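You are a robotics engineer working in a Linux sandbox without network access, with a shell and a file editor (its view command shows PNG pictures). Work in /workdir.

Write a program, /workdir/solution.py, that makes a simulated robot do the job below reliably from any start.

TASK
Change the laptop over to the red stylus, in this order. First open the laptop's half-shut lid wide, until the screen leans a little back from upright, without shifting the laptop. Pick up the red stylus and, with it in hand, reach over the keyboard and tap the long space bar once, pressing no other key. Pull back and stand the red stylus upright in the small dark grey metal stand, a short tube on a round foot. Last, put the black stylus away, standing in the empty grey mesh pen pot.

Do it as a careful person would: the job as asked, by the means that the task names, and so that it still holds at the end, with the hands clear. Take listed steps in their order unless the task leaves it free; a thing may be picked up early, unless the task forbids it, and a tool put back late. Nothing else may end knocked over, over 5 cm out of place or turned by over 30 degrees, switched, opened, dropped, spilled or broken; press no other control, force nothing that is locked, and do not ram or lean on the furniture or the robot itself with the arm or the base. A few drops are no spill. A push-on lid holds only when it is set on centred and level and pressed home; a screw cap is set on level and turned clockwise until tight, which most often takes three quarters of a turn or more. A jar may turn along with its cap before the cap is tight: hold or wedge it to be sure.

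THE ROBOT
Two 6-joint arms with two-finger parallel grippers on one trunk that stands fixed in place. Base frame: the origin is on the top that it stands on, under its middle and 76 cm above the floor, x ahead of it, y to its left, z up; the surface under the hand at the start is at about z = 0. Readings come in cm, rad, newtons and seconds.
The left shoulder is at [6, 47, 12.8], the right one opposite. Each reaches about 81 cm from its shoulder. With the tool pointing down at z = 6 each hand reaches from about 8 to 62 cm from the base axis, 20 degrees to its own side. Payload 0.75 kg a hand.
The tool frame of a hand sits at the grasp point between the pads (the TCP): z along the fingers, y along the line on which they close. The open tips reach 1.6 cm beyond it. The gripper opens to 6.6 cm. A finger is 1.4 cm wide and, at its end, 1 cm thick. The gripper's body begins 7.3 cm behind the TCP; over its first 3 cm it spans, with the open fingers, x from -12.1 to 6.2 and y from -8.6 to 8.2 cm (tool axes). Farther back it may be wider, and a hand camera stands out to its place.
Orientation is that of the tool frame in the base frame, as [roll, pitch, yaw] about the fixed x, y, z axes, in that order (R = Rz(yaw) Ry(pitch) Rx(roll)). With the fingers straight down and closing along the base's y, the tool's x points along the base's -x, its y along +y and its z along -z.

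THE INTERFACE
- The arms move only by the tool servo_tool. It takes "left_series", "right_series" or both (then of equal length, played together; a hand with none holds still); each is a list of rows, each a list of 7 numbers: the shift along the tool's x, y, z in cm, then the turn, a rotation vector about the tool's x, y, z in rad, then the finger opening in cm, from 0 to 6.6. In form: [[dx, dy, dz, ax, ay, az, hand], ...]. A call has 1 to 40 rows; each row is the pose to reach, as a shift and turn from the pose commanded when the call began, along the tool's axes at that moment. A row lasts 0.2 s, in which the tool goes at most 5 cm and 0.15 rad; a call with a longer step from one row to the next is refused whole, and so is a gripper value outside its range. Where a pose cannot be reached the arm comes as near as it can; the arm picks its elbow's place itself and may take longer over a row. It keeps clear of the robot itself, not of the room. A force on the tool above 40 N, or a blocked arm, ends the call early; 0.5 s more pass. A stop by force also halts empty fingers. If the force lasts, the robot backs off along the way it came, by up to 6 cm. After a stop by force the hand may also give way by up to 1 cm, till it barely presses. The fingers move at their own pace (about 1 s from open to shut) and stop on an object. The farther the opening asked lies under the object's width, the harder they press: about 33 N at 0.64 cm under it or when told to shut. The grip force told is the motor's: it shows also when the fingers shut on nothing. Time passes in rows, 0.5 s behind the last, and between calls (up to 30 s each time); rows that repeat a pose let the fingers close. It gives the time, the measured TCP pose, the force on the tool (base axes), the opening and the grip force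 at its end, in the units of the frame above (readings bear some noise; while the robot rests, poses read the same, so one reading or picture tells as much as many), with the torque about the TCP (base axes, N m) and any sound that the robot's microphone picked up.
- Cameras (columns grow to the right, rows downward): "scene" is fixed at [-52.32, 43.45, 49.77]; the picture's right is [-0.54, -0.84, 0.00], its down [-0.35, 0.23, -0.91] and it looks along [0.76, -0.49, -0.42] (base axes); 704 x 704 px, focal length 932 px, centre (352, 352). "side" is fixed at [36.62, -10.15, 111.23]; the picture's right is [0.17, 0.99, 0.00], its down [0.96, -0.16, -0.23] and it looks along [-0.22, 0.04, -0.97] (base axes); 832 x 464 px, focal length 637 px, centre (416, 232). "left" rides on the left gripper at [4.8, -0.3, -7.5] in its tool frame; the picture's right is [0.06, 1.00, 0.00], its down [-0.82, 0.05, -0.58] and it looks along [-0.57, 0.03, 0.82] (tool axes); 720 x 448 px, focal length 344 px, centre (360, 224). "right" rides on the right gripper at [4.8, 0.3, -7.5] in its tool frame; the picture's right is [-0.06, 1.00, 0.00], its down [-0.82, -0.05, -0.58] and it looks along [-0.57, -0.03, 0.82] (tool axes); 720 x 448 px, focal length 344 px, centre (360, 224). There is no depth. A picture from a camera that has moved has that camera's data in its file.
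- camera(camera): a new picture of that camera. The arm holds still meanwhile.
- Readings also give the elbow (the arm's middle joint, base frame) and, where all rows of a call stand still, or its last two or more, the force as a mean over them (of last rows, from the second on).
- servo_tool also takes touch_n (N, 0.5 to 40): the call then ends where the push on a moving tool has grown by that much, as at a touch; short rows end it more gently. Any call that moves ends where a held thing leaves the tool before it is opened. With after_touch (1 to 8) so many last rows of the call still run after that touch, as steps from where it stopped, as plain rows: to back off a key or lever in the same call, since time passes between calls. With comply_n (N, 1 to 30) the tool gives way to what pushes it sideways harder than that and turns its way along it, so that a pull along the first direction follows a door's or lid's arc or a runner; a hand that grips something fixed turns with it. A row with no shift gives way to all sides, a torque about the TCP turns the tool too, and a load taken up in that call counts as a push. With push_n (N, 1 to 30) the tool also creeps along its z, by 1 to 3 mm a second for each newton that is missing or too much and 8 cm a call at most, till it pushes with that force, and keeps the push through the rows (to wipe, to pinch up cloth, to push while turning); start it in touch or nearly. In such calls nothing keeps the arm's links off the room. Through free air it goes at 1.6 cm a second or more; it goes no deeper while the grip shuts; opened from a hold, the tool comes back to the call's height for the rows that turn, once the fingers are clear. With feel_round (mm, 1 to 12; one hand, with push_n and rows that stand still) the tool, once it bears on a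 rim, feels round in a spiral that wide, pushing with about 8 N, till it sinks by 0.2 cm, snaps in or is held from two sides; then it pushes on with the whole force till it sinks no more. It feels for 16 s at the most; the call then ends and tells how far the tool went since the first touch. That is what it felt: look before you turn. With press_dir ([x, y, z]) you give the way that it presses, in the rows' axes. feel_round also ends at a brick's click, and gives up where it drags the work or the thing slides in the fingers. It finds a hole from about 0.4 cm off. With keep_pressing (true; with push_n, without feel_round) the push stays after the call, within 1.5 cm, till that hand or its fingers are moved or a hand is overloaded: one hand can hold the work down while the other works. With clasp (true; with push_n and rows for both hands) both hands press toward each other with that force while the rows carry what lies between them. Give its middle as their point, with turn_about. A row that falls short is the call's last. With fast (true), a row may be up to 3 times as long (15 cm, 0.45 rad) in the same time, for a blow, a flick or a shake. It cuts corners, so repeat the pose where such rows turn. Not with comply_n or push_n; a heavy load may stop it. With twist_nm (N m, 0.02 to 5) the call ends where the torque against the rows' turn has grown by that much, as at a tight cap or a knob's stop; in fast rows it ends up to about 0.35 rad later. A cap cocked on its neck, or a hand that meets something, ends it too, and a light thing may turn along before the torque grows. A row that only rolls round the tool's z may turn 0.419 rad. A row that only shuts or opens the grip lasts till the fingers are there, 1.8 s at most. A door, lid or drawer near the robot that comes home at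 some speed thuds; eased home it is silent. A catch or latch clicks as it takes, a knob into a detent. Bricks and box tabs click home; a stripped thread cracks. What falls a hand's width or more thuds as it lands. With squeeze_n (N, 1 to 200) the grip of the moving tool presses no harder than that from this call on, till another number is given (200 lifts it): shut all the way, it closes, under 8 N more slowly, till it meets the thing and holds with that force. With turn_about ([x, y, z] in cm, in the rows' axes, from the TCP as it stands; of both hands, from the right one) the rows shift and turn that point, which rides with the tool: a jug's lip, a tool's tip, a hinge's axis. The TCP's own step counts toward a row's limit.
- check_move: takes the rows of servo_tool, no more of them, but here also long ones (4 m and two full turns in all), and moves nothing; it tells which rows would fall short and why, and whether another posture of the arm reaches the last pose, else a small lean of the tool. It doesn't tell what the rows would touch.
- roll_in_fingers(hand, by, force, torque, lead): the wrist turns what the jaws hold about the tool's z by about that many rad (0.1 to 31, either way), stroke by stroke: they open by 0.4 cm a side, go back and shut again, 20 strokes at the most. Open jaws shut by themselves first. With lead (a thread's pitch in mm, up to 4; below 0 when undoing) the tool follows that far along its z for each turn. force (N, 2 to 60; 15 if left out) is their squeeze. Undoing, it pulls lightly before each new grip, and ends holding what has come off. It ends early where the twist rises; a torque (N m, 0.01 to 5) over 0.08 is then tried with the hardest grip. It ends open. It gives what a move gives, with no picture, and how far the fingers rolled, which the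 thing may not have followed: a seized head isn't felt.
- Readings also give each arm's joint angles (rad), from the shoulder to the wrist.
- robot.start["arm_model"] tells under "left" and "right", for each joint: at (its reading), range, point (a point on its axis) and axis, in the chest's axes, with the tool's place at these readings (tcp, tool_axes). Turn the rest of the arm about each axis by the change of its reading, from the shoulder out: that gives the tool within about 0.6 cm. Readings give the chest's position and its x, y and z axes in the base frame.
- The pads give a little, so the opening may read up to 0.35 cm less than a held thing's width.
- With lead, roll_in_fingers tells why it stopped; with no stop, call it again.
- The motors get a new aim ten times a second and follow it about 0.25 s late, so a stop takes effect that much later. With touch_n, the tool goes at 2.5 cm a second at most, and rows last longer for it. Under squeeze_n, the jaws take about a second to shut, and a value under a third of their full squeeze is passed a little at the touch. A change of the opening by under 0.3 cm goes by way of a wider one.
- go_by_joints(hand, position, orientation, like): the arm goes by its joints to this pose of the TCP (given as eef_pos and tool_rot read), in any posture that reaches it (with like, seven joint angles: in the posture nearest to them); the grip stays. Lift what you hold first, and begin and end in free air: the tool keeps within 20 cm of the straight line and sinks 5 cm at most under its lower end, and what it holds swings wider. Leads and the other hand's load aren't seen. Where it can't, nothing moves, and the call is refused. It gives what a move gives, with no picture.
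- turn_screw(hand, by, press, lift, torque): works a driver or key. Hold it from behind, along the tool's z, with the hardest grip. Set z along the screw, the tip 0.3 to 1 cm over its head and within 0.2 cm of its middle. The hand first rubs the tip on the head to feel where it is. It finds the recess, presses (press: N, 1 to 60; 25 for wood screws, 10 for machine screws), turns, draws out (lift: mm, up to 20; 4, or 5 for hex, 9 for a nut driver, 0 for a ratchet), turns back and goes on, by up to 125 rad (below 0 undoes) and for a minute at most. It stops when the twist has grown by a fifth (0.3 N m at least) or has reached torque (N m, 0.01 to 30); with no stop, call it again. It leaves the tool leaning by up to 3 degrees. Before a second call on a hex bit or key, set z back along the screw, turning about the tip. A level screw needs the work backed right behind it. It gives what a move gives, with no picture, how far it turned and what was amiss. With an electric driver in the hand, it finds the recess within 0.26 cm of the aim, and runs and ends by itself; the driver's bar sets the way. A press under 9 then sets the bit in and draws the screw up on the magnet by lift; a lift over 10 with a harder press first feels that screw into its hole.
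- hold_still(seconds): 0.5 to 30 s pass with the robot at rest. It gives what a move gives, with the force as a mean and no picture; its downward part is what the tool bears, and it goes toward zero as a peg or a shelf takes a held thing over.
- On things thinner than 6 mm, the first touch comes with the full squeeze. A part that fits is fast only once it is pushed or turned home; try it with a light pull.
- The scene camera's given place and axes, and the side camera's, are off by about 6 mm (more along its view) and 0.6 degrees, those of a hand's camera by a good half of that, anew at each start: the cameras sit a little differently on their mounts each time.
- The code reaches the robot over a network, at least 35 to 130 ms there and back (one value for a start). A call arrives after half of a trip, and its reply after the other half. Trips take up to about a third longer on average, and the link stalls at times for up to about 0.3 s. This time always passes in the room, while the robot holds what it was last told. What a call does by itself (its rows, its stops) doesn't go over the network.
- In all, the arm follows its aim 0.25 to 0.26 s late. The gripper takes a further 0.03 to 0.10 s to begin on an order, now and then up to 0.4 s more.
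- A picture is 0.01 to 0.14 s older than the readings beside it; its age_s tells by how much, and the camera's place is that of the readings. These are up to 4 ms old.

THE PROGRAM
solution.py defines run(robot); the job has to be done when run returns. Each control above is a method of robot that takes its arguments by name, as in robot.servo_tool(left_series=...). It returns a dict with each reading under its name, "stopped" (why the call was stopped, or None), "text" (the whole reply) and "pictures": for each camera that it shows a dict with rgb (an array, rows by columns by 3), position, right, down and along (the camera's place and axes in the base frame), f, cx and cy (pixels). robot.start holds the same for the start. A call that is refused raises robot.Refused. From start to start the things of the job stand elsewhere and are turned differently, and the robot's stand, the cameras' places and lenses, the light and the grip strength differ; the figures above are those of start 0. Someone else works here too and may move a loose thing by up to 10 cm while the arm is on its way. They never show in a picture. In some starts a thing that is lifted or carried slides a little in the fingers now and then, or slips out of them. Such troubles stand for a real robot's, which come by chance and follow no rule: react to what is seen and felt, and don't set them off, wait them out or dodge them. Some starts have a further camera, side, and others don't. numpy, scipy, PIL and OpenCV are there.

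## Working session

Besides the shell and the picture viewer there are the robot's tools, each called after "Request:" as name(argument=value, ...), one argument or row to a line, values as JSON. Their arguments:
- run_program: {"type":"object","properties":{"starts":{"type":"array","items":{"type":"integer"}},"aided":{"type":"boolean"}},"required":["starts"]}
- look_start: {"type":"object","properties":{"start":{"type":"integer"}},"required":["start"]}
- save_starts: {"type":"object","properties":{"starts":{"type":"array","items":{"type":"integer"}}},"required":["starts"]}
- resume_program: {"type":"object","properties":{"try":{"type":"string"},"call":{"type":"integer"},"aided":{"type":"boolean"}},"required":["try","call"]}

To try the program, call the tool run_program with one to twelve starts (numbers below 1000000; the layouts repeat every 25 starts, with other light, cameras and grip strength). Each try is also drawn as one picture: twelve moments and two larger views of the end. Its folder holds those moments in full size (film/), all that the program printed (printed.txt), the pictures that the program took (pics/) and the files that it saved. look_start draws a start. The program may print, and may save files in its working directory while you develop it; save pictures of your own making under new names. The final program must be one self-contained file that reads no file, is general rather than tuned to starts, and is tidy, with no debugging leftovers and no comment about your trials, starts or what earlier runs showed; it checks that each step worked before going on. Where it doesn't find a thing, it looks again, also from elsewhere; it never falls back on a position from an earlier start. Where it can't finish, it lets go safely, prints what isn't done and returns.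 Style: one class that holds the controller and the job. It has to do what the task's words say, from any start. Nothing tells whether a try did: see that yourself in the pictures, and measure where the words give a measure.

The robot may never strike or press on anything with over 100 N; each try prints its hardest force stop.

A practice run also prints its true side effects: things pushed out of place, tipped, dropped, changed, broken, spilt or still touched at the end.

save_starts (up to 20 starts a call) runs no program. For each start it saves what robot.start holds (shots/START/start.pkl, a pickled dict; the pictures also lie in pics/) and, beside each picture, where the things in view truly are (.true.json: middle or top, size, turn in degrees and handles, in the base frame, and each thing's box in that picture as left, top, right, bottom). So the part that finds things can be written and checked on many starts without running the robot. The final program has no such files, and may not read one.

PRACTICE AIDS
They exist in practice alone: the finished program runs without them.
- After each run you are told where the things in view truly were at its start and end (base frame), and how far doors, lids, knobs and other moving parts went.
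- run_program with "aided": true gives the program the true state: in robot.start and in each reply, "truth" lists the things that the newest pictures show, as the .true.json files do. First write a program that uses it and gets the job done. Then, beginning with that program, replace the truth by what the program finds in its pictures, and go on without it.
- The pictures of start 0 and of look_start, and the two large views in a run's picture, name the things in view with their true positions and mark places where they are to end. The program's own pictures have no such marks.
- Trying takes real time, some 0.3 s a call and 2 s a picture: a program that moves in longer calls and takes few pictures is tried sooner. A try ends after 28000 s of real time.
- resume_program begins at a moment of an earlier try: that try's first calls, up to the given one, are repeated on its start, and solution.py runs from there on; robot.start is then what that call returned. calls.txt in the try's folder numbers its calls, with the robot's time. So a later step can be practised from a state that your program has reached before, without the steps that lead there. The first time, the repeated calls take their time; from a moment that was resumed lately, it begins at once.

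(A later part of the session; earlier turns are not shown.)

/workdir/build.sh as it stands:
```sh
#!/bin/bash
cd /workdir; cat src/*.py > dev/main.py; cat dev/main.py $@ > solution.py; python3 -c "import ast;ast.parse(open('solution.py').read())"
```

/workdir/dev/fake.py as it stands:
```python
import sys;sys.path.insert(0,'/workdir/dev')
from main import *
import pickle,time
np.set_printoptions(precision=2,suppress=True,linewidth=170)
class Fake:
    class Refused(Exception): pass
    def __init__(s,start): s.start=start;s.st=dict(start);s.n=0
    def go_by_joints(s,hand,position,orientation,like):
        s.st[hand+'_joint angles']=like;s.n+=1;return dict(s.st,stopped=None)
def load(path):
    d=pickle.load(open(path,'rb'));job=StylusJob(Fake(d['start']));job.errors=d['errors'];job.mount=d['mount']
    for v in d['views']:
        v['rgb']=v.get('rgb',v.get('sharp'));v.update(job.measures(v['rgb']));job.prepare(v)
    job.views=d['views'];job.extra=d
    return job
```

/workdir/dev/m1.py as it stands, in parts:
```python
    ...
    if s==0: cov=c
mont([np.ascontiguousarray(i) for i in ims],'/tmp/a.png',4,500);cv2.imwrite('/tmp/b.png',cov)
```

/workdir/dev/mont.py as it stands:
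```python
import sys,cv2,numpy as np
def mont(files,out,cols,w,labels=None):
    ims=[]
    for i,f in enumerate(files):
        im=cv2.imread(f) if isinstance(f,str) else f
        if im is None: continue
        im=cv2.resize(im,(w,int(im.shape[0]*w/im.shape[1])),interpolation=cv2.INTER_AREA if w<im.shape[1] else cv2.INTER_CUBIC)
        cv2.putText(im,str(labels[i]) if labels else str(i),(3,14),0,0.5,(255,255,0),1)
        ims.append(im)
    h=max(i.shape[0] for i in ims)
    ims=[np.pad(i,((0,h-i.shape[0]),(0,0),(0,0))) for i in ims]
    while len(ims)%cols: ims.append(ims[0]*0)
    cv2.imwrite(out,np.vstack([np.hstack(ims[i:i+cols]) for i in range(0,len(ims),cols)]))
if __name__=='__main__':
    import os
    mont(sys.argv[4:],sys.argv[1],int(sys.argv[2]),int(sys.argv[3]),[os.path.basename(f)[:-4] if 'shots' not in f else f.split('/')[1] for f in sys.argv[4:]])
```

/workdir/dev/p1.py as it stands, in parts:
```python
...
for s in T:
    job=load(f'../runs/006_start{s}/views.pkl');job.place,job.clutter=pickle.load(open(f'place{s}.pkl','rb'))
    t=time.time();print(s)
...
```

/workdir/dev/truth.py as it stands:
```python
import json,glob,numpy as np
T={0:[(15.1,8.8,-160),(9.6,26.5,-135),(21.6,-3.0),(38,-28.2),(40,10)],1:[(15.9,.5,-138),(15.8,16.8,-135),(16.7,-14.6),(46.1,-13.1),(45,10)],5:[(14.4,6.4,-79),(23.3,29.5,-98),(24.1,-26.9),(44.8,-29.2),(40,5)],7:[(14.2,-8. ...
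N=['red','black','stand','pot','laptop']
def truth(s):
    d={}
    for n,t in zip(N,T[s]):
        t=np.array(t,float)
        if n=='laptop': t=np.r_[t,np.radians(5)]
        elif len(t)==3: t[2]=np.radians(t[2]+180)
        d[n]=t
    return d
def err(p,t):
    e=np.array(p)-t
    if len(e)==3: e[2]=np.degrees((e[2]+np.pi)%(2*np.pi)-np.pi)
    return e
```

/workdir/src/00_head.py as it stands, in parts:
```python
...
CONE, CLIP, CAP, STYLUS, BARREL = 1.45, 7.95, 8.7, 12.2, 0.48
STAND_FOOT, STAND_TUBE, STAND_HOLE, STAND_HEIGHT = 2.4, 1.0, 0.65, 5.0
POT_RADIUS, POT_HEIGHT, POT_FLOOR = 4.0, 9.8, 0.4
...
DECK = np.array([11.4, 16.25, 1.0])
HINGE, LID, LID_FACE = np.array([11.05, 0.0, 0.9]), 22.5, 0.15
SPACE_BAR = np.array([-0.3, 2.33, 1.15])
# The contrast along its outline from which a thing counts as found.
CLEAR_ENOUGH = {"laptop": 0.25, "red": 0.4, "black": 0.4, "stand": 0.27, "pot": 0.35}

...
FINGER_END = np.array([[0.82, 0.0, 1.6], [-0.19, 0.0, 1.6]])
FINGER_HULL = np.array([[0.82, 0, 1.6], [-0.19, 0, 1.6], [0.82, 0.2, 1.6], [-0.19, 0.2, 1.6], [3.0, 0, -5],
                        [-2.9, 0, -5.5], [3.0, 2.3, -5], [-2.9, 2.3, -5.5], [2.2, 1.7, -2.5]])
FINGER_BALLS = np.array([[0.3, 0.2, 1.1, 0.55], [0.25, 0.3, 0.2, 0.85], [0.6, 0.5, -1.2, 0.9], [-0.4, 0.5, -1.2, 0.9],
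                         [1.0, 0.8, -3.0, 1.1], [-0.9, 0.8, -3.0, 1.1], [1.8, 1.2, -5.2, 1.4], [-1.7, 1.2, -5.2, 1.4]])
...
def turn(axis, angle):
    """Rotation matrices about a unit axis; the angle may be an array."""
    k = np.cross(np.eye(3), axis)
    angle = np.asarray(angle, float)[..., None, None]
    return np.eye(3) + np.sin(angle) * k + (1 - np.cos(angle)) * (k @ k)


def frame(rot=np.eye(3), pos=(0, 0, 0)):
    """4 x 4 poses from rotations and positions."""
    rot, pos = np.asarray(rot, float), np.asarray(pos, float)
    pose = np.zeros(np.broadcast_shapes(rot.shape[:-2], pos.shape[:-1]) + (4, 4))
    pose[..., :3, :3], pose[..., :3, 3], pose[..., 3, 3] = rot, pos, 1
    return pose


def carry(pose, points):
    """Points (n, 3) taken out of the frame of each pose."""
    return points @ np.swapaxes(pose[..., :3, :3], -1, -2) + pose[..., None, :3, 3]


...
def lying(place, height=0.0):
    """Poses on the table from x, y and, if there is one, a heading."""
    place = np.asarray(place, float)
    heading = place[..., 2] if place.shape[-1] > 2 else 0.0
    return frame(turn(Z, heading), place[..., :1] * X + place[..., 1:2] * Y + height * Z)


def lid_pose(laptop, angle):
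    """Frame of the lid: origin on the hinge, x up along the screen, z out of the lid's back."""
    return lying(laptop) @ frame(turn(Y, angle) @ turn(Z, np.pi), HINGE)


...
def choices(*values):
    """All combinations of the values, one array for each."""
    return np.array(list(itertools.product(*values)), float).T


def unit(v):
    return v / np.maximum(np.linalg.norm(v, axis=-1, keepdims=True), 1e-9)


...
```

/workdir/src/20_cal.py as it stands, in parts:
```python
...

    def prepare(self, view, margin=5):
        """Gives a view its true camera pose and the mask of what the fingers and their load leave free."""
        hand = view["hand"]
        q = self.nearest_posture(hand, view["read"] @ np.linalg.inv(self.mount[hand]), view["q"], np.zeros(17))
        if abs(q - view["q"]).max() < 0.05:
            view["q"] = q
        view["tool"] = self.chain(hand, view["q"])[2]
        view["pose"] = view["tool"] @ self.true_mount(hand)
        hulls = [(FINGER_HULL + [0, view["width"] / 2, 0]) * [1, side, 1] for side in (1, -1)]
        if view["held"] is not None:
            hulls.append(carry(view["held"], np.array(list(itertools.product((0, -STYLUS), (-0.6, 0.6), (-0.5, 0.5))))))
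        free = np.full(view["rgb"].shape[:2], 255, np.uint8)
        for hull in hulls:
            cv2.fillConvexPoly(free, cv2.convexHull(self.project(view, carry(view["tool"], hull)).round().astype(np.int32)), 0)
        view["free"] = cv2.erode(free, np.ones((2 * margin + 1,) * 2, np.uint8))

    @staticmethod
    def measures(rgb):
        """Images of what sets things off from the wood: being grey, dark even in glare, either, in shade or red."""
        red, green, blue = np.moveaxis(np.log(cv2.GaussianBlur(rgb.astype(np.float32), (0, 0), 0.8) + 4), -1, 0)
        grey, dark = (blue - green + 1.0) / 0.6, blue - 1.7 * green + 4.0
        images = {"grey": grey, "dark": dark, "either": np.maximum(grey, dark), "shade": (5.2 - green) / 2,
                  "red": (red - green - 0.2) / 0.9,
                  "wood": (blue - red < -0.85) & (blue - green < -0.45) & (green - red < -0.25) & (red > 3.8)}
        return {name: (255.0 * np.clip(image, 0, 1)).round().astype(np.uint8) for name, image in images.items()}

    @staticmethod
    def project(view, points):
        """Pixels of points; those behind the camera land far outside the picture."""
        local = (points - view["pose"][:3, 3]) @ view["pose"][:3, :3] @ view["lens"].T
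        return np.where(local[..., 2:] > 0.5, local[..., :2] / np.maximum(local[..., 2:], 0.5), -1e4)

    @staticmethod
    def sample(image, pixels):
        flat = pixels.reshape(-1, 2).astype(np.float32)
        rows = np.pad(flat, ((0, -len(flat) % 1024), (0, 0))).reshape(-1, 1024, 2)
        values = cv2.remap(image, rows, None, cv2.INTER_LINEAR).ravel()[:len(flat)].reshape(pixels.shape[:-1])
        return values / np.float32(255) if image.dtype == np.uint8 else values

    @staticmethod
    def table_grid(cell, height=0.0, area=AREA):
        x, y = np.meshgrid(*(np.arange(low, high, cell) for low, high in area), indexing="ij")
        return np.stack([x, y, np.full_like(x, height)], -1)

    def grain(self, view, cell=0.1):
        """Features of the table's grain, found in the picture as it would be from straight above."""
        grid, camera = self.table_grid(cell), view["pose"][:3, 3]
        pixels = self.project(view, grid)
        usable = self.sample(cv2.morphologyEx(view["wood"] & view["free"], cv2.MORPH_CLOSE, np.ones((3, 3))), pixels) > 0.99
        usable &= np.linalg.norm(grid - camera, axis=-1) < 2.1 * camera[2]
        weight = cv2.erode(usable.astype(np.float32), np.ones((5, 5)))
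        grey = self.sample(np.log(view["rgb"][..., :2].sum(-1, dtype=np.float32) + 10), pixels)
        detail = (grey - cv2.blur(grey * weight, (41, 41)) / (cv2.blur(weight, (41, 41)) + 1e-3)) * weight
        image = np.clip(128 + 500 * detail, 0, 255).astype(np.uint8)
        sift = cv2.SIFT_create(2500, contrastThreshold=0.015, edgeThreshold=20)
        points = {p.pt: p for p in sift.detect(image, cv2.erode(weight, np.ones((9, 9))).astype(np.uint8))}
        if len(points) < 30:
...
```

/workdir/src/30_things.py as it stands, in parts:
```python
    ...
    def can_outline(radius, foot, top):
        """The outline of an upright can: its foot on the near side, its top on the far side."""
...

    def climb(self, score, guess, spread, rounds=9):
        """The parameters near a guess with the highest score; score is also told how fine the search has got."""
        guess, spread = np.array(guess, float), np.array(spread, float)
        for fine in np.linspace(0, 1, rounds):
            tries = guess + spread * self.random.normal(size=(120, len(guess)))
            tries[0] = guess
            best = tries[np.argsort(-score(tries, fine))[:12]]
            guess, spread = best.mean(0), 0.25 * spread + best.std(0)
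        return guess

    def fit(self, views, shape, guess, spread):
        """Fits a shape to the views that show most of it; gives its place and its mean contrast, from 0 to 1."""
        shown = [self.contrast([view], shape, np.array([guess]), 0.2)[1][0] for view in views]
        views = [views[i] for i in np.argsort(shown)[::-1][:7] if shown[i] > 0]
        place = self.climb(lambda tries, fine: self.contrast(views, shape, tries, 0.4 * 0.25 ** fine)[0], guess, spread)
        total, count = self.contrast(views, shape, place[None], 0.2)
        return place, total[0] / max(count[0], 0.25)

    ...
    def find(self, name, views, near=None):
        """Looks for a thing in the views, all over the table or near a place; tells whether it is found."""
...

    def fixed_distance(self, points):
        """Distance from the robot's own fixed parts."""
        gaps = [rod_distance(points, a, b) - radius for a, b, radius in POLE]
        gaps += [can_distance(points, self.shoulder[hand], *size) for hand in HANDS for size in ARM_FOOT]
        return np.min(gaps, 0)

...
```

View /tmp/a.png

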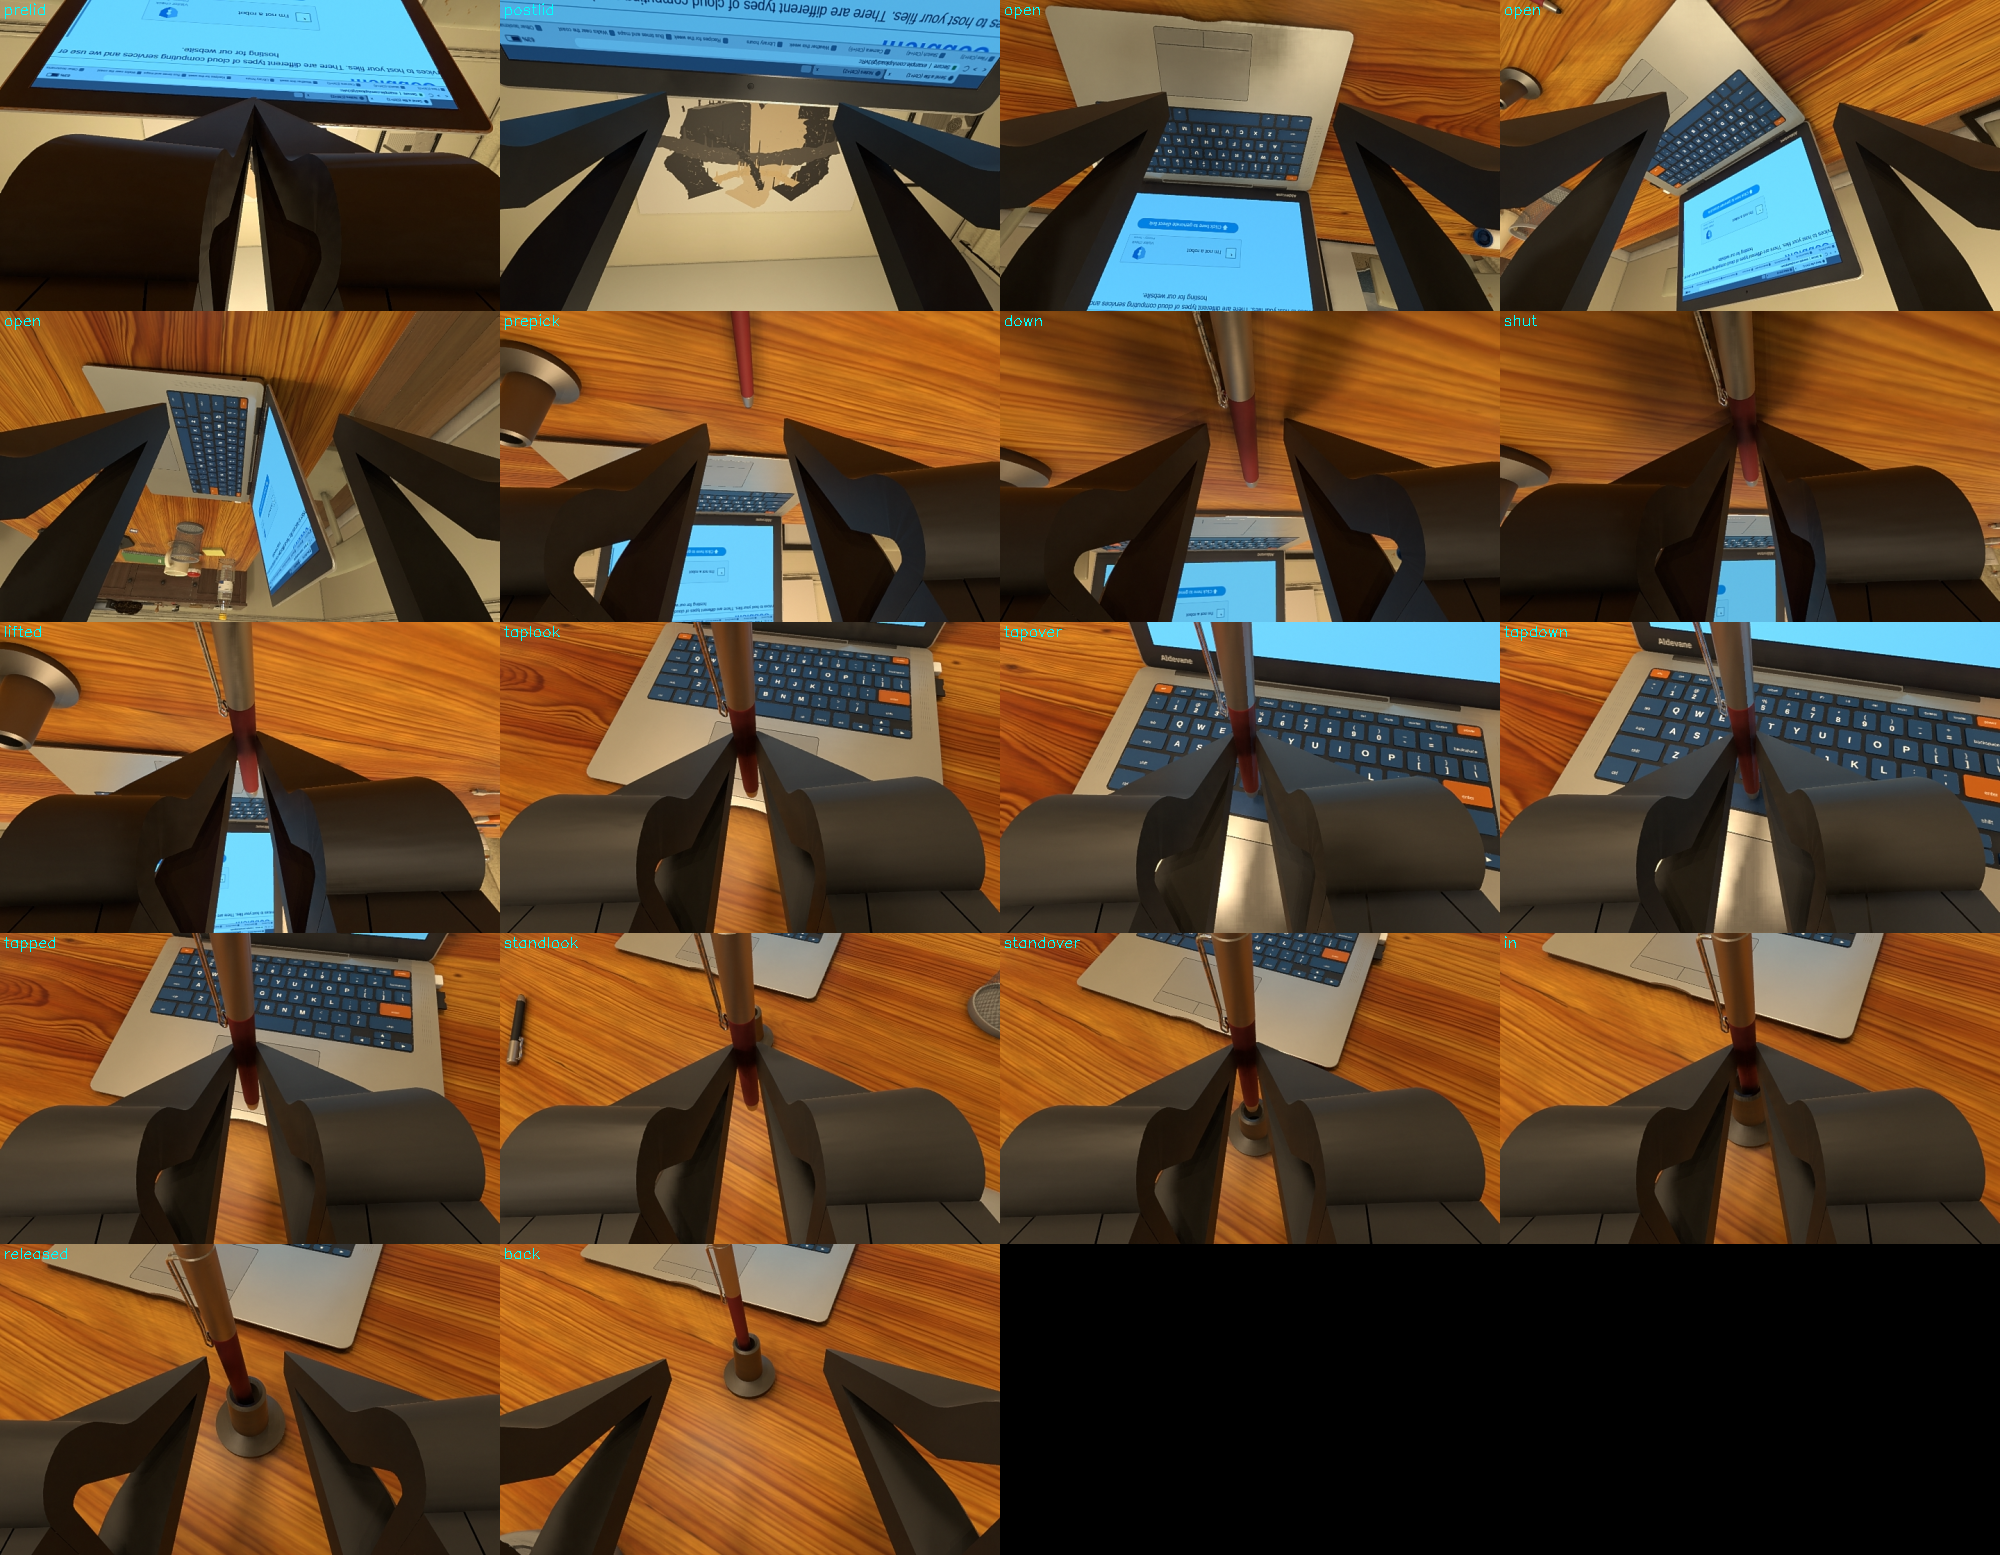

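View /workdir/runs/007_start0/film.png

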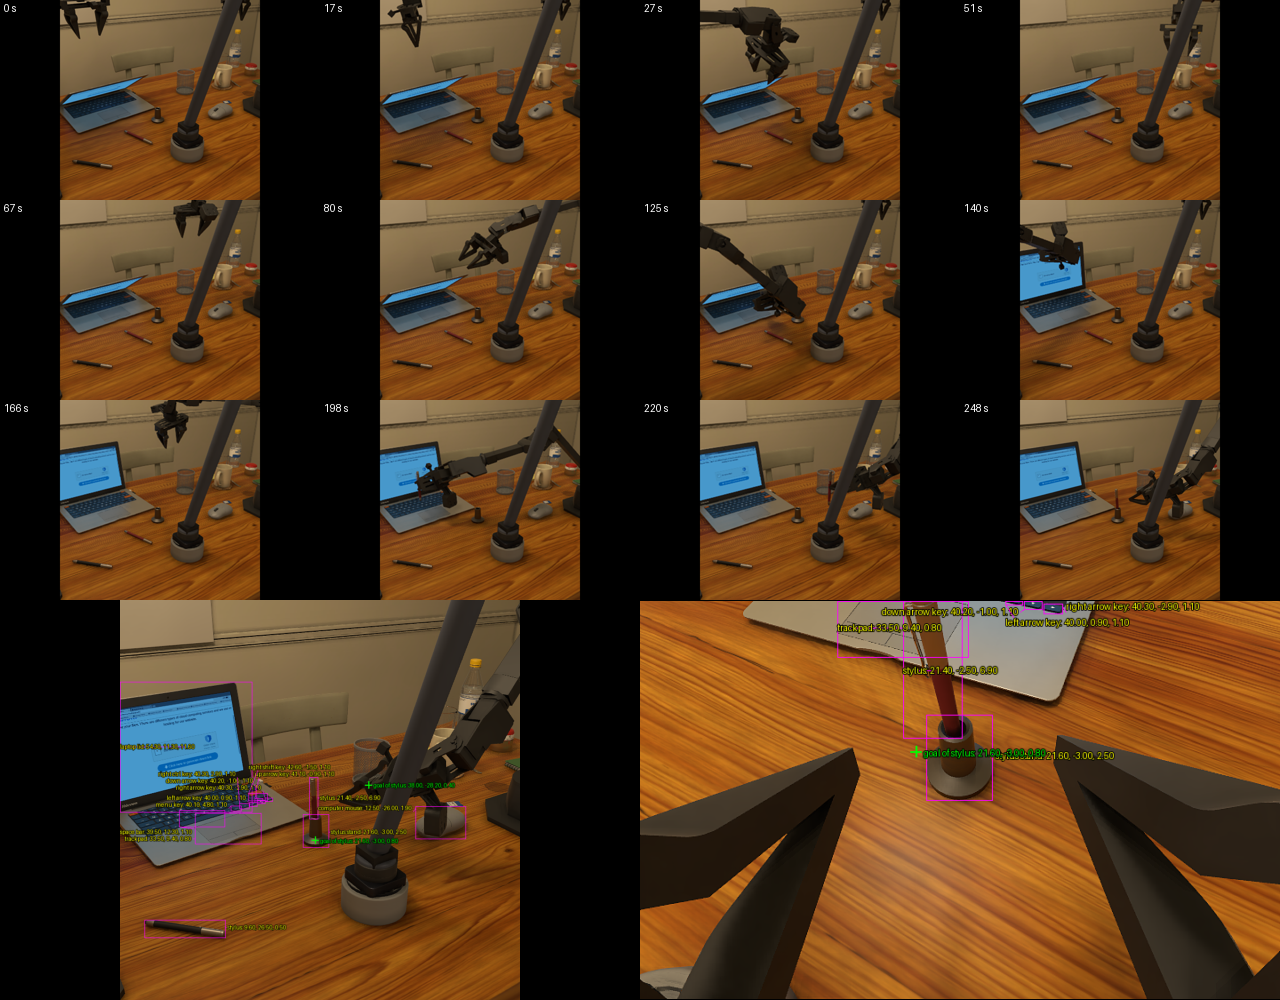

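```bash
cd /workdir && python3 - <<'E'
p='src/00_head.py';s=open(p).read()
a=s.index('FINGER_HULL =');b=s.index('FINGER_BALLS =')
s=s[:a]+'''FINGER_HULLS = [np.array([[0.82, 0, 1.6], [-0.19, 0, 1.6], [0.82, 0.2, 1.6], [-0.19, 0.2, 1.6], [3.0, 0, -5],
                          [-2.9, 0, -5.5], [3.0, 2.3, -5], [-2.9, 2.3, -5.5], [2.2, 1.7, -2.5]]),
                np.array([[3.15, 0.2, -5.0], [3.25, 2.9, -5.0], [2.6, 3.6, -5.0], [0, 3.6, -6.5], [0, 0.2, -6.5]])]
'''+s[b:]
open(p,'w').write(s)
p='src/20_cal.py';s=open(p).read()
s=s.replace('[(FINGER_HULL + [0, view["width"] / 2, 0]) * [1, side, 1] for side in (1, -1)]','[(hull + [0, view["width"] / 2, 0]) * [1, side, 1] for hull in FINGER_HULLS for side in (1, -1)]')
open(p,'w').write(s)
E
./build.sh; cd dev; cat > k1.py <<'E'
from fake import *
from mont import mont
job=load('../runs/007_start0/steps.pkl');job.place=job.extra['place']
ims=[]
g=job.table_grid(0.04,1.1,np.array([[-13,13],[-18,18]]))
W=carry(lying(job.place['laptop']),g.reshape(-1,3)).reshape(g.shape)
for i in (2,4,9):
    v=job.views[i];px=job.project(v,W).astype(np.float32)
    im=np.ascontiguousarray(cv2.remap(v['rgb'],px,None,cv2.INTER_CUBIC)[::-1,::-1,::-1])
    for x in range(-12,13,2): cv2.line(im,(0,int((13-x)/.04)),(12,int((13-x)/.04)),(0,255,0));cv2.putText(im,str(x),(14,int((13-x)/.04)+4),0,.5,(0,255,0))
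    for y in range(-16,17,2): cv2.line(im,(int((18-y)/.04),650),(int((18-y)/.04),638),(0,255,0));cv2.putText(im,str(y),(int((18-y)/.04)-8,634),0,.5,(0,255,0))
    cv2.drawMarker(im,(int((18-SPACE_BAR[1])/.04),int((13-SPACE_BAR[0])/.04)),(0,0,255))
    cv2.rectangle(im,(int((18-16.25)/.04),int((13-11.4)/.04)),(int((18+16.25)/.04),int((13+11.4)/.04)),(0,0,255))
    ims.append(im)
m=[]
for i in (0,5,14,17):
    v=job.views[i];im=np.ascontiguousarray(v['rgb'][...,::-1]);cv2.drawContours(im,cv2.findContours(v['free'],cv2.RETR_LIST,1)[0],-1,(0,255,0));m.append(im)
mont(m,'/tmp/b.png',2,450)
mont(ims+[cv2.imread('/tmp/b.png')],'/tmp/a.png',2,900)
E
python3 k1.py
```

```text
(no output)
```

View /tmp/a.png

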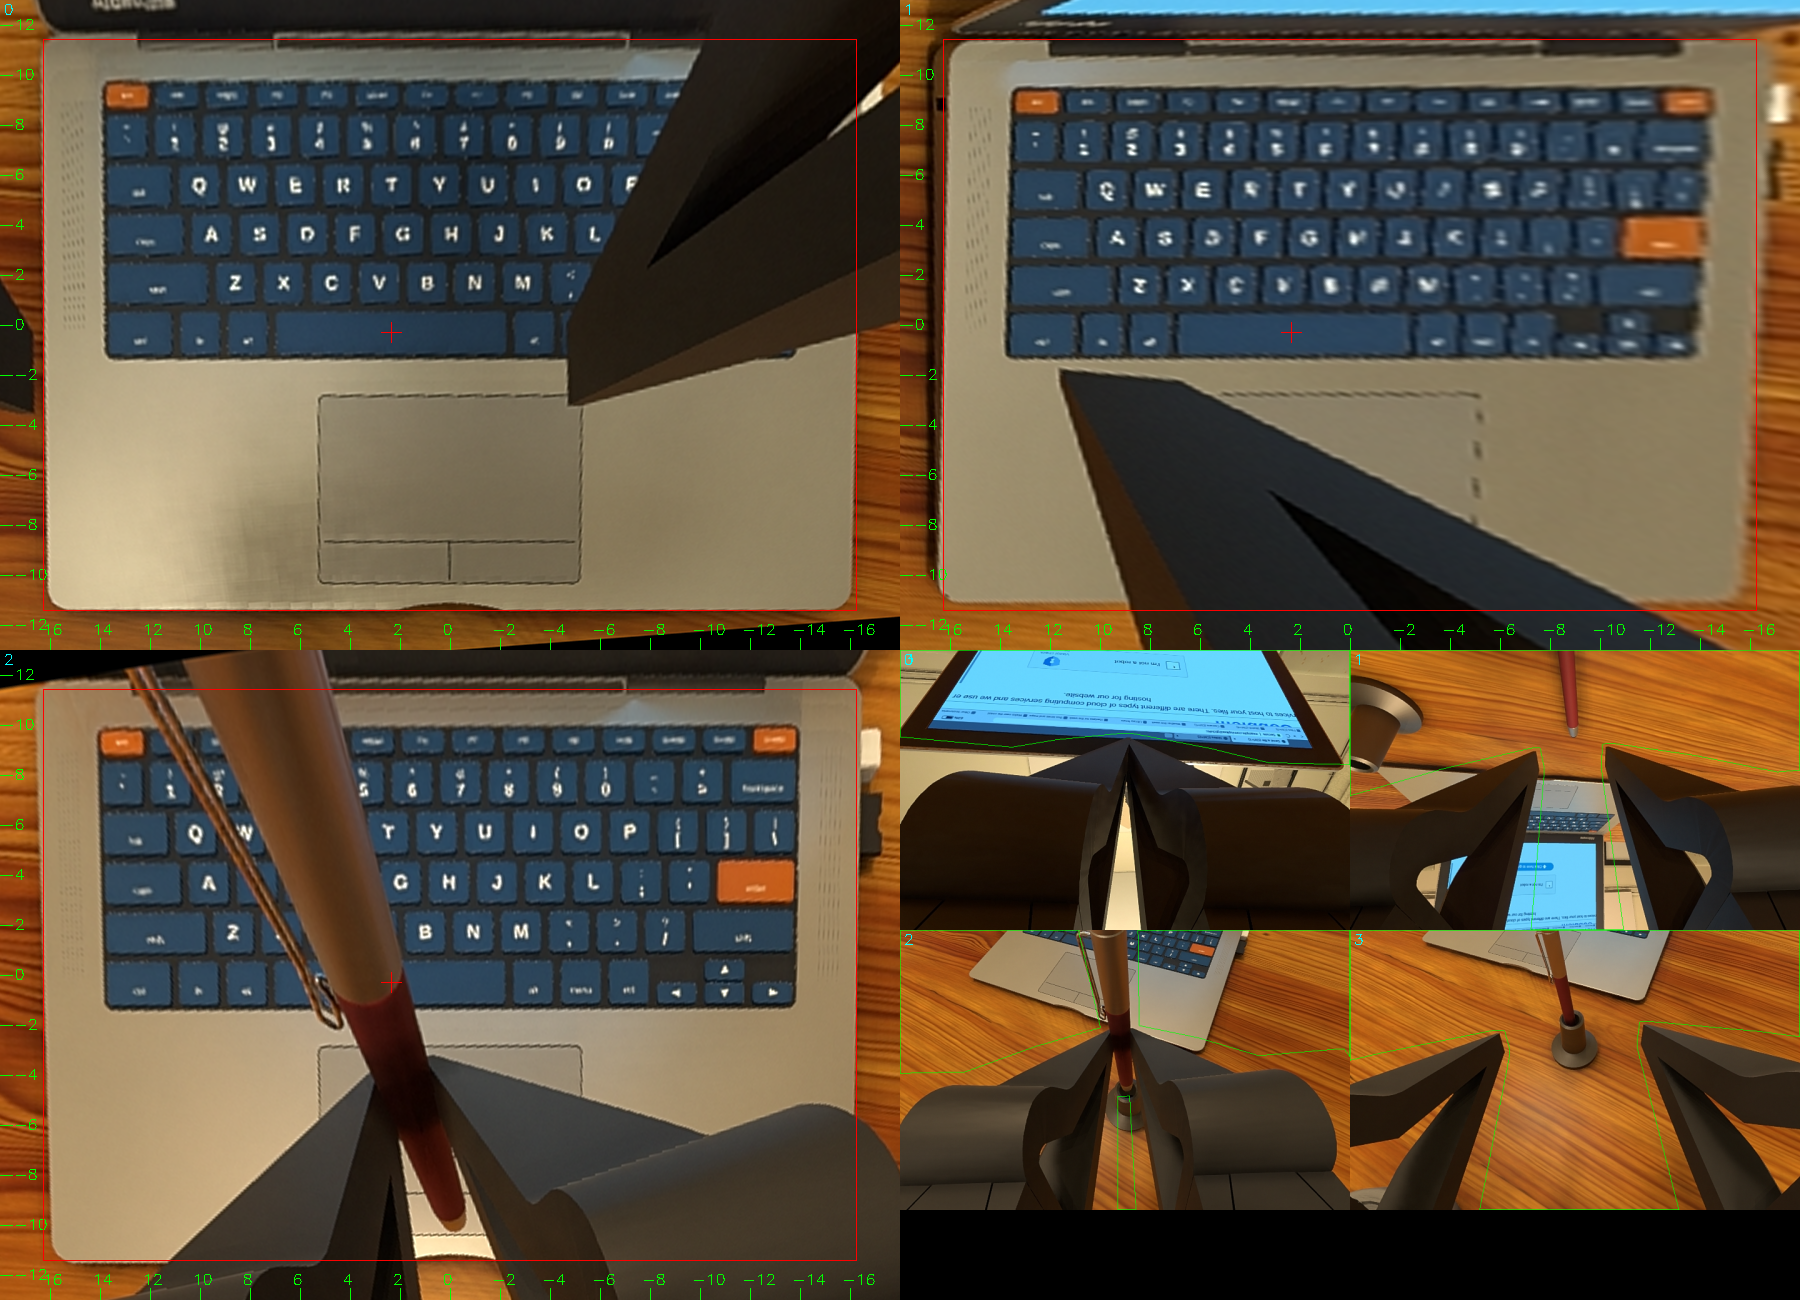

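```bash
cd /workdir/dev && cat > k2.py <<'E'
from fake import *
from mont import mont
job=load('../runs/007_start0/steps.pkl')
vs=[job.views[i] for i in (13,16,17,5,8)]
lab=[]
for v in vs:
    f=((v['shade']>105)&(v['wood']==0)&(v['grey']>120)).astype(np.uint8);f=cv2.morphologyEx(f,cv2.MORPH_OPEN,np.ones((3,3)))
    bg=((v['wood']>0)&(v['shade']<110))|(v['shade']<60)
    f[:130]=0
    c=int(job.project(v,carry(v['tool'],np.array([[0,0,0.]])))[0,0])
    if v['tag']=='standlook': f[:255,c-16:c+22]=0;f[:165]=0
    if v['tag'] in('released','back'): f[:320,c-48:c+48+10*(v['tag']=='released')]=0;f[:160]=0
    if v['tag'] in('prepick','lifted'): f[:]=0
    lab.append((f>0,bg))
def hulls(p):
    return [np.array([[0.82,0,1.6],[-0.19,0,1.6],[0.82,0.2,1.6],[-0.19,0.2,1.6],[p[0],p[1],-5],[p[2],p[3],-5],[p[4],p[5],-5],[p[6],p[7],-2.5]]),
            np.array([[p[8],p[9],-6],[p[10],p[11],-6],[p[12],p[13],-6],[0,3.5,-6.5],[0,p[14],-6.5]])]
def draw(v,p):
    m=np.zeros((448,720),np.uint8)
    for h in hulls(p):
        for s in (1,-1): cv2.fillConvexPoly(m,cv2.convexHull(job.project(v,carry(v['tool'],(h+[0,v['width']/2,0])*[1,s,1])).round().astype(np.int32)),1)
    return m>0
def cost(p):
    c=0
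    for v,(f,bg) in zip(vs,lab):
        m=draw(v,p);c+=6*(f&~m).sum()+(bg&m).sum()
    return c
p=np.array([3,.3,-2.7,.3,3,2.3,2.2,1.7,3.6,.6,3.6,2,3,3,.8]);sd=np.full(15,.2);rg=np.random.default_rng(0)
for it in range(22):
    T=p+sd*rg.normal(size=(70,15));T[0]=p;c=np.array([cost(t) for t in T]);b=T[np.argsort(c)[:10]];p=b.mean(0);sd=.35*sd+.75*b.std(0)
print(p,cost(p));m=[]
for v in vs[:4]:
    im=np.ascontiguousarray(v['rgb'][...,::-1]);cv2.drawContours(im,cv2.findContours(draw(v,p).astype(np.uint8),cv2.RETR_LIST,1)[0],-1,(0,255,0));m.append(im)
mont(m,'/tmp/a.png',2,640)
E
python3 k2.py
```

```text
[ 2.48  0.42 -3.8   1.28  2.45  3.3   1.79  1.81  3.4   0.05  3.8   1.17  2.29  2.92  0.44] 59754
```

View /tmp/a.png

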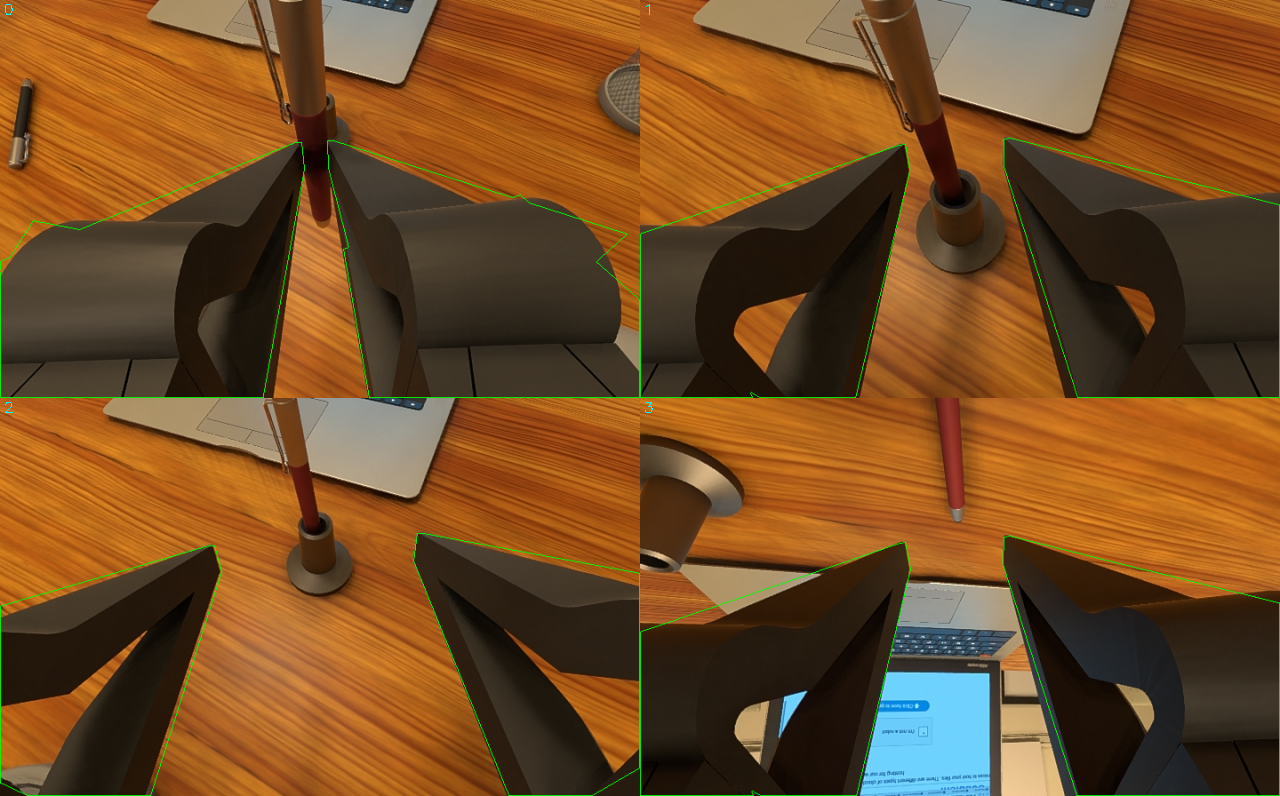

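```bash
cd /workdir && python3 - <<'E'
p='src/00_head.py';s=open(p).read()
a=s.index('FINGER_HULLS =');b=s.index('FINGER_BALLS =')
s=s[:a]+'''FINGER_HULL = np.array([[0.82, 0, 1.6], [-0.19, 0, 1.6], [0.82, 0.2, 1.6], [-0.19, 0.2, 1.6], [2.5, 0.35, -5],
                        [-3.8, 1.1, -5], [2.45, 3.3, -5], [1.8, 1.8, -2.5], [2.0, 0.4, -6.3], [0, 4.5, -6.3]])
'''+s[b:]
s=s.replace("SPACE_BAR = np.array([-0.3, 2.33, 1.15])\n","KEYBOARD, SPACE_BAR = np.array([[-1.3, -13.85], [9.75, 13.85]]), np.array([-0.33, 2.33, 1.15])\n")
open(p,'w').write(s)
p='src/20_cal.py';s=open(p).read()
s=s.replace('[(hull + [0, view["width"] / 2, 0]) * [1, side, 1] for hull in FINGER_HULLS for side in (1, -1)]','[(FINGER_HULL + [0, view["width"] / 2, 0]) * [1, side, 1] for side in (1, -1)]')
s=s.replace('''            hulls.append(carry(view["held"], np.array(list(itertools.product((0, -STYLUS), (-0.6, 0.6), (-0.5, 0.5))))))
''','''            ring = BARREL * turn(X, np.arange(8) * np.pi / 4) @ Y
            hulls.append(carry(view["held"], np.vstack([0.4 * ring, ring - CONE * X, 1.5 * ring - STYLUS * X])))
''').replace("margin=5","margin=4")
open(p,'w').write(s)
p='src/30_things.py';s=open(p).read()
a=s.index('    @staticmethod\n    def deck_outline');b=s.index('    def climb')
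s=s[:a]+'''    @staticmethod
    def edge_outline(poses, edges):
        """The outline made of straight edges (one end, other end, outward normal) in the frames poses(places)."""
        marks = np.vstack([np.linspace(a, b, 8) for a, b, _ in edges])
        normals = np.repeat([normal for _, _, normal in edges], 8, 0)

        def outline(places, _):
            pose = poses(places)
            return carry(pose, marks), normals @ np.swapaxes(pose[:, :3, :3], 1, 2)
        return outline

    def shape(self, name):
        """The outlines of a thing, each with the colour measure that is higher inside it."""
        if name == "laptop":
            (x, y, _), ((front, _), (back, wide)) = DECK, KEYBOARD
            deck = [edge for k in (1, -1) for edge in (((-x, 4 * k, 0.4), (-x, (y - 2) * k, 0.4), -X),
                                                       ((2 - x, y * k, 0.6), (1, y * k, 0.7), k * Y))]
            keys = [edge for k in (1, -1) for edge in (((front, k, 1.05), (front, (wide - 1) * k, 1.05), -X),
                                                       ((0, wide * k, 1.1), (back - 2, wide * k, 1.3), k * Y))]
            return [(self.edge_outline(lying, deck), "grey"), (self.edge_outline(lying, keys), "shade")]
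        if name == "lid":
            edges = [((6, DECK[1] * k, 0.3), (LID - 1.5, DECK[1] * k, 0.3), k * Y) for k in (1, -1)]
            edges.append(((LID, 2 - DECK[1], 0.3), (LID, DECK[1] - 2, 0.3), X))
            outline = self.edge_outline(lambda angles: lid_pose(self.place["laptop"], angles[:, 0]), edges)
            return [(outline, "grey"), (outline, "shade")]
        if name == "stand":
            foot, mouth = self.can_outline(STAND_FOOT, 0, 0.35), STAND_HEIGHT - 0.1
            return [(foot, "grey"), (foot, "dark"), (self.can_outline(STAND_HOLE, mouth, mouth), "shade")]
        if name == "pot":
            return [(self.can_outline(POT_RADIUS, 0, POT_HEIGHT), "grey")]
        return [(self.stylus_outline, "dark"), (self.stylus_outline, "grey")]

    def contrast(self, views, shape, places, reach):
        """For each place, the steps of the colour measures across the outlines and the share in view, summed over views."""
        total = count = np.zeros(len(places))
        for view, (outline, measure) in itertools.product(views, shape):
            camera = view["pose"][:3, 3]
            points, normals = outline(places, camera)
            distance = np.linalg.norm(points - camera, axis=-1)
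            pixels = self.project(view, points)
            step = unit(self.project(view, points + 0.05 * normals) - pixels)
            step *= np.maximum(reach * view["lens"][0, 0] / distance, 1.3)[..., None]
            pixels = np.array([pixels - step, pixels + step])
            seen = (self.sample(view["free"], pixels) > 0.99).all(0) * np.minimum(25 / distance, 1) ** 2
            inside, outside = self.sample(view[measure], pixels)
            total, count = total + (seen * (inside - outside)).mean(-1), count + seen.mean(-1)
        return total / len(shape), count / len(shape)

'''+s[b:]
a=s.index('    def fixed_distance')
s=s[:a]+'''    def measure_lid(self, views):
        """The lid's angle as the views show it."""
        angles = np.radians(np.arange(10, 140, 0.5))[:, None]
        guess = angles[np.argmax(self.contrast(views, self.shape("lid"), angles, 0.4)[0])]
        angle, quality = self.fit(views, self.shape("lid"), guess, [0.01])
        self.found = quality
        if quality < CLEAR_ENOUGH["lid"]:
            raise RuntimeError("the lid can't be made out")
        return angle[0]

    def measure_held(self, view, name):
        """How the stylus lies between the fingers, from the ends and the width of its barrel, and how clear that is."""
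        pivot = carry(np.linalg.inv(view["held"]), PAD[None])[0, 0] * X

        def slid(changes):
            along, across, pitch, yaw = changes.T
            rot = turn(Y, pitch) @ turn(Z, yaw)
            return view["held"] @ frame(rot, pivot + np.outer(across, Z) + (along - pivot[0])[:, None] * rot[..., 0])

        arc = BARREL * turn(X, np.linspace(-0.9, 0.9, 8)) @ Z
        sides = [(np.linspace(-a * X, -b * X, 4) + k * BARREL * Y, k * Y)
                 for a, b in ((CONE + 0.2, CONE + 1.5), (CAP - 0.9, CAP - 0.1)) for k in (1, -1)]
        parts = [(arc - CONE * X, X), (arc - CAP * X, -X)] + sides
        marks = np.vstack([points for points, _ in parts])
        normals = np.vstack([np.tile(normal, (len(points), 1)) for points, normal in parts])

        def outline(changes, _):
            poses = view["tool"] @ slid(changes)
            return carry(poses, marks), normals @ np.swapaxes(poses[:, :3, :3], 1, 2)

        shape = [(outline, "dark"), (outline, "red" if name == "red" else "shade")]
        whole = [dict(view, free=np.full_like(view["free"], 255))]

        def score(changes, fine):
            strain = ((changes / [4, 0.5, 0.8, 0.1]) ** 2).sum(1)
            return self.contrast(whole, shape, changes, 0.15 * 0.4 ** fine)[0] - 0.05 * strain

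        grid = choices(np.arange(-3, 3, 0.1), [0], np.arange(-0.6, 0.6, 0.025), [0]).T
        change = self.climb(score, grid[np.argmax(score(grid, 0))], [0.08, 0.08, 0.02, 0.01], rounds=12)[None]
        self.dbg = change[0], outline(change, 0)[0][0]
        return slid(change)[0], self.contrast(whole, shape, change, 0.1)[0][0]

'''+s[a:]
open(p,'w').write(s)
p='src/00_head.py';s=open(p).read()
s=s.replace('{"laptop": 0.25,','{"laptop": 0.15, "lid": 0.08,')
s=s.replace("FINGER_HULL = np","PAD = np.array([0.5, 0.0, 1.3])\nFINGER_HULL = np")
s=s.replace('''    return lying(laptop) @ frame(turn(Y, angle)''','''    return lying(laptop) @ frame(turn(Y, angle)''')
open(p,'w').write(s)
E
./build.sh; cd dev; cat > k3.py <<'E'
from fake import *
from mont import mont
def crop(v,c,r,k):
    M=np.array([[k,0,-(c[0]-r[0])*k],[0,k,-(c[1]-r[1])*k]],float)
    return cv2.warpAffine(np.ascontiguousarray(v['rgb'][...,::-1]),M,(2*r[0]*k,2*r[1]*k),flags=cv2.INTER_CUBIC),M
job=load('../runs/007_start0/steps.pkl');job.place=job.extra['place'];V=job.views
for i in (0,1,2,3,4):
    try: print('lid',np.degrees(job.measure_lid([V[i]])).round(1),round(job.found,2),end=' | ')
    except RuntimeError: print('no',job.found)
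for i in (2,3,4,9,10,13):
    p,q=job.fit([V[i]],job.shape('laptop'),job.place['laptop'],[.3,.3,.02]);print('\nlap',(p-job.place['laptop'])*[1,1,57],round(q,2),end='')
for i in (14,16,17):
    p,q=job.fit([V[i]],job.shape('stand'),job.place['stand'],[.3,.3]);print('\nstand',(p-job.place['stand']),round(q,2),job.contrast([V[i]],job.shape('stand'),p[None],.2),end='')
ims=[];print()
for v in V[7:16]:
    t=time.time();h,q=job.measure_held(v,'red');print(v['tag'],job.dbg[0]*[1,1,57,57],h[:3,3],round(q,2),round(time.time()-t,2))
    im,M=crop(v,(350,190),(36,90),3)
    for p in job.project(v,job.dbg[1]): cv2.circle(im,tuple((M@np.r_[p,1]).round().astype(int)),1,(0,255,0))
    ims.append(im)
mont(ims,'/tmp/a.png',9,216)
from truth import *
for s in T:
    job=load(f'../runs/006_start{s}/views.pkl');job.find('laptop',job.views);print(s,err(job.place['laptop'],truth(s)['laptop']),round(job.found[0][1],2),np.degrees(job.measure_lid(job.views)).round(1),round(job.found,2))
E
python3 k3.py
```

```text
no 0.06801806422007073
lid 104.8 0.18 | lid 99.1 0.12 | lid 103.4 0.11 | lid 103.5 0.12 | 
lap [-0.03  0.14  0.07] 0.59
lap [-0.05 -0.04 -0.03] 0.66
lap [-0.27 -0.07  0.09] 0.5
lap [-0.03 -0.02  0.16] 0.35
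lap [-0.19  0.29 -2.84] 0.42
lap [ 0.14 -0.13 -0.08] 0.48
stand [-0.07  0.09] 0.43 (array([0.16]), array([0.38]))
stand [ 0.06 -0.04] 0.37 (array([0.37]), array([1.]))
stand [0.09 0.08] 0.47 (array([0.47]), array([1.]))
shut [-0.14 -0.05 -0.1   0.06] [-4.99 -0.03  4.76] 0.48 0.19
lifted [-0.15 -0.05  0.04  0.07] [-4.97 -0.03  4.76] 0.56 0.2
taplook [-0.09 -0.08 -0.27 -0.43] [-5.03 -0.05  4.78] 0.52 0.19
tapover [-0.18 -0.01  0.02 -0.24] [-4.96 -0.03  4.71] 0.33 0.2
tapdown [-0.2  -0.   -0.63  0.37] [-4.99  0.04  4.63] 0.32 0.2
tapped [-0.14 -0.05 -0.85  0.08] [-5.03  0.01  4.68] 0.49 0.19
standlook [ 0.02 -0.05 -1.05 -0.23] [-5.18 -0.03  4.73] 0.52 0.2
standover [ 0.09  0.01 -0.73  0.03] [-5.25  0.    4.75] 0.51 0.2
in [-0.35  0.01  6.15  0.57] [-4.45  0.06  5.17] 0.34 0.2Traceback (most recent call last):
  File "/workdir/dev/k3.py", line 23, in <module>
    job=load(f'../runs/006_start{s}/views.pkl');job.find('laptop',job.views);print(s,err(job.place['laptop'],truth(s)['laptop']),round(job.found[0][1],2),np.degrees(job.measure_lid(job.views)).round(1),round(job.found,2))
                                                                                                                                                                     ~~~~~~~~~~~~~~~^^^^^^^^^^^
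  File "/workdir/dev/main.py", line 738, in measure_lid
    raise RuntimeError("the lid can't be made out")
RuntimeError: the lid can't be made out
```

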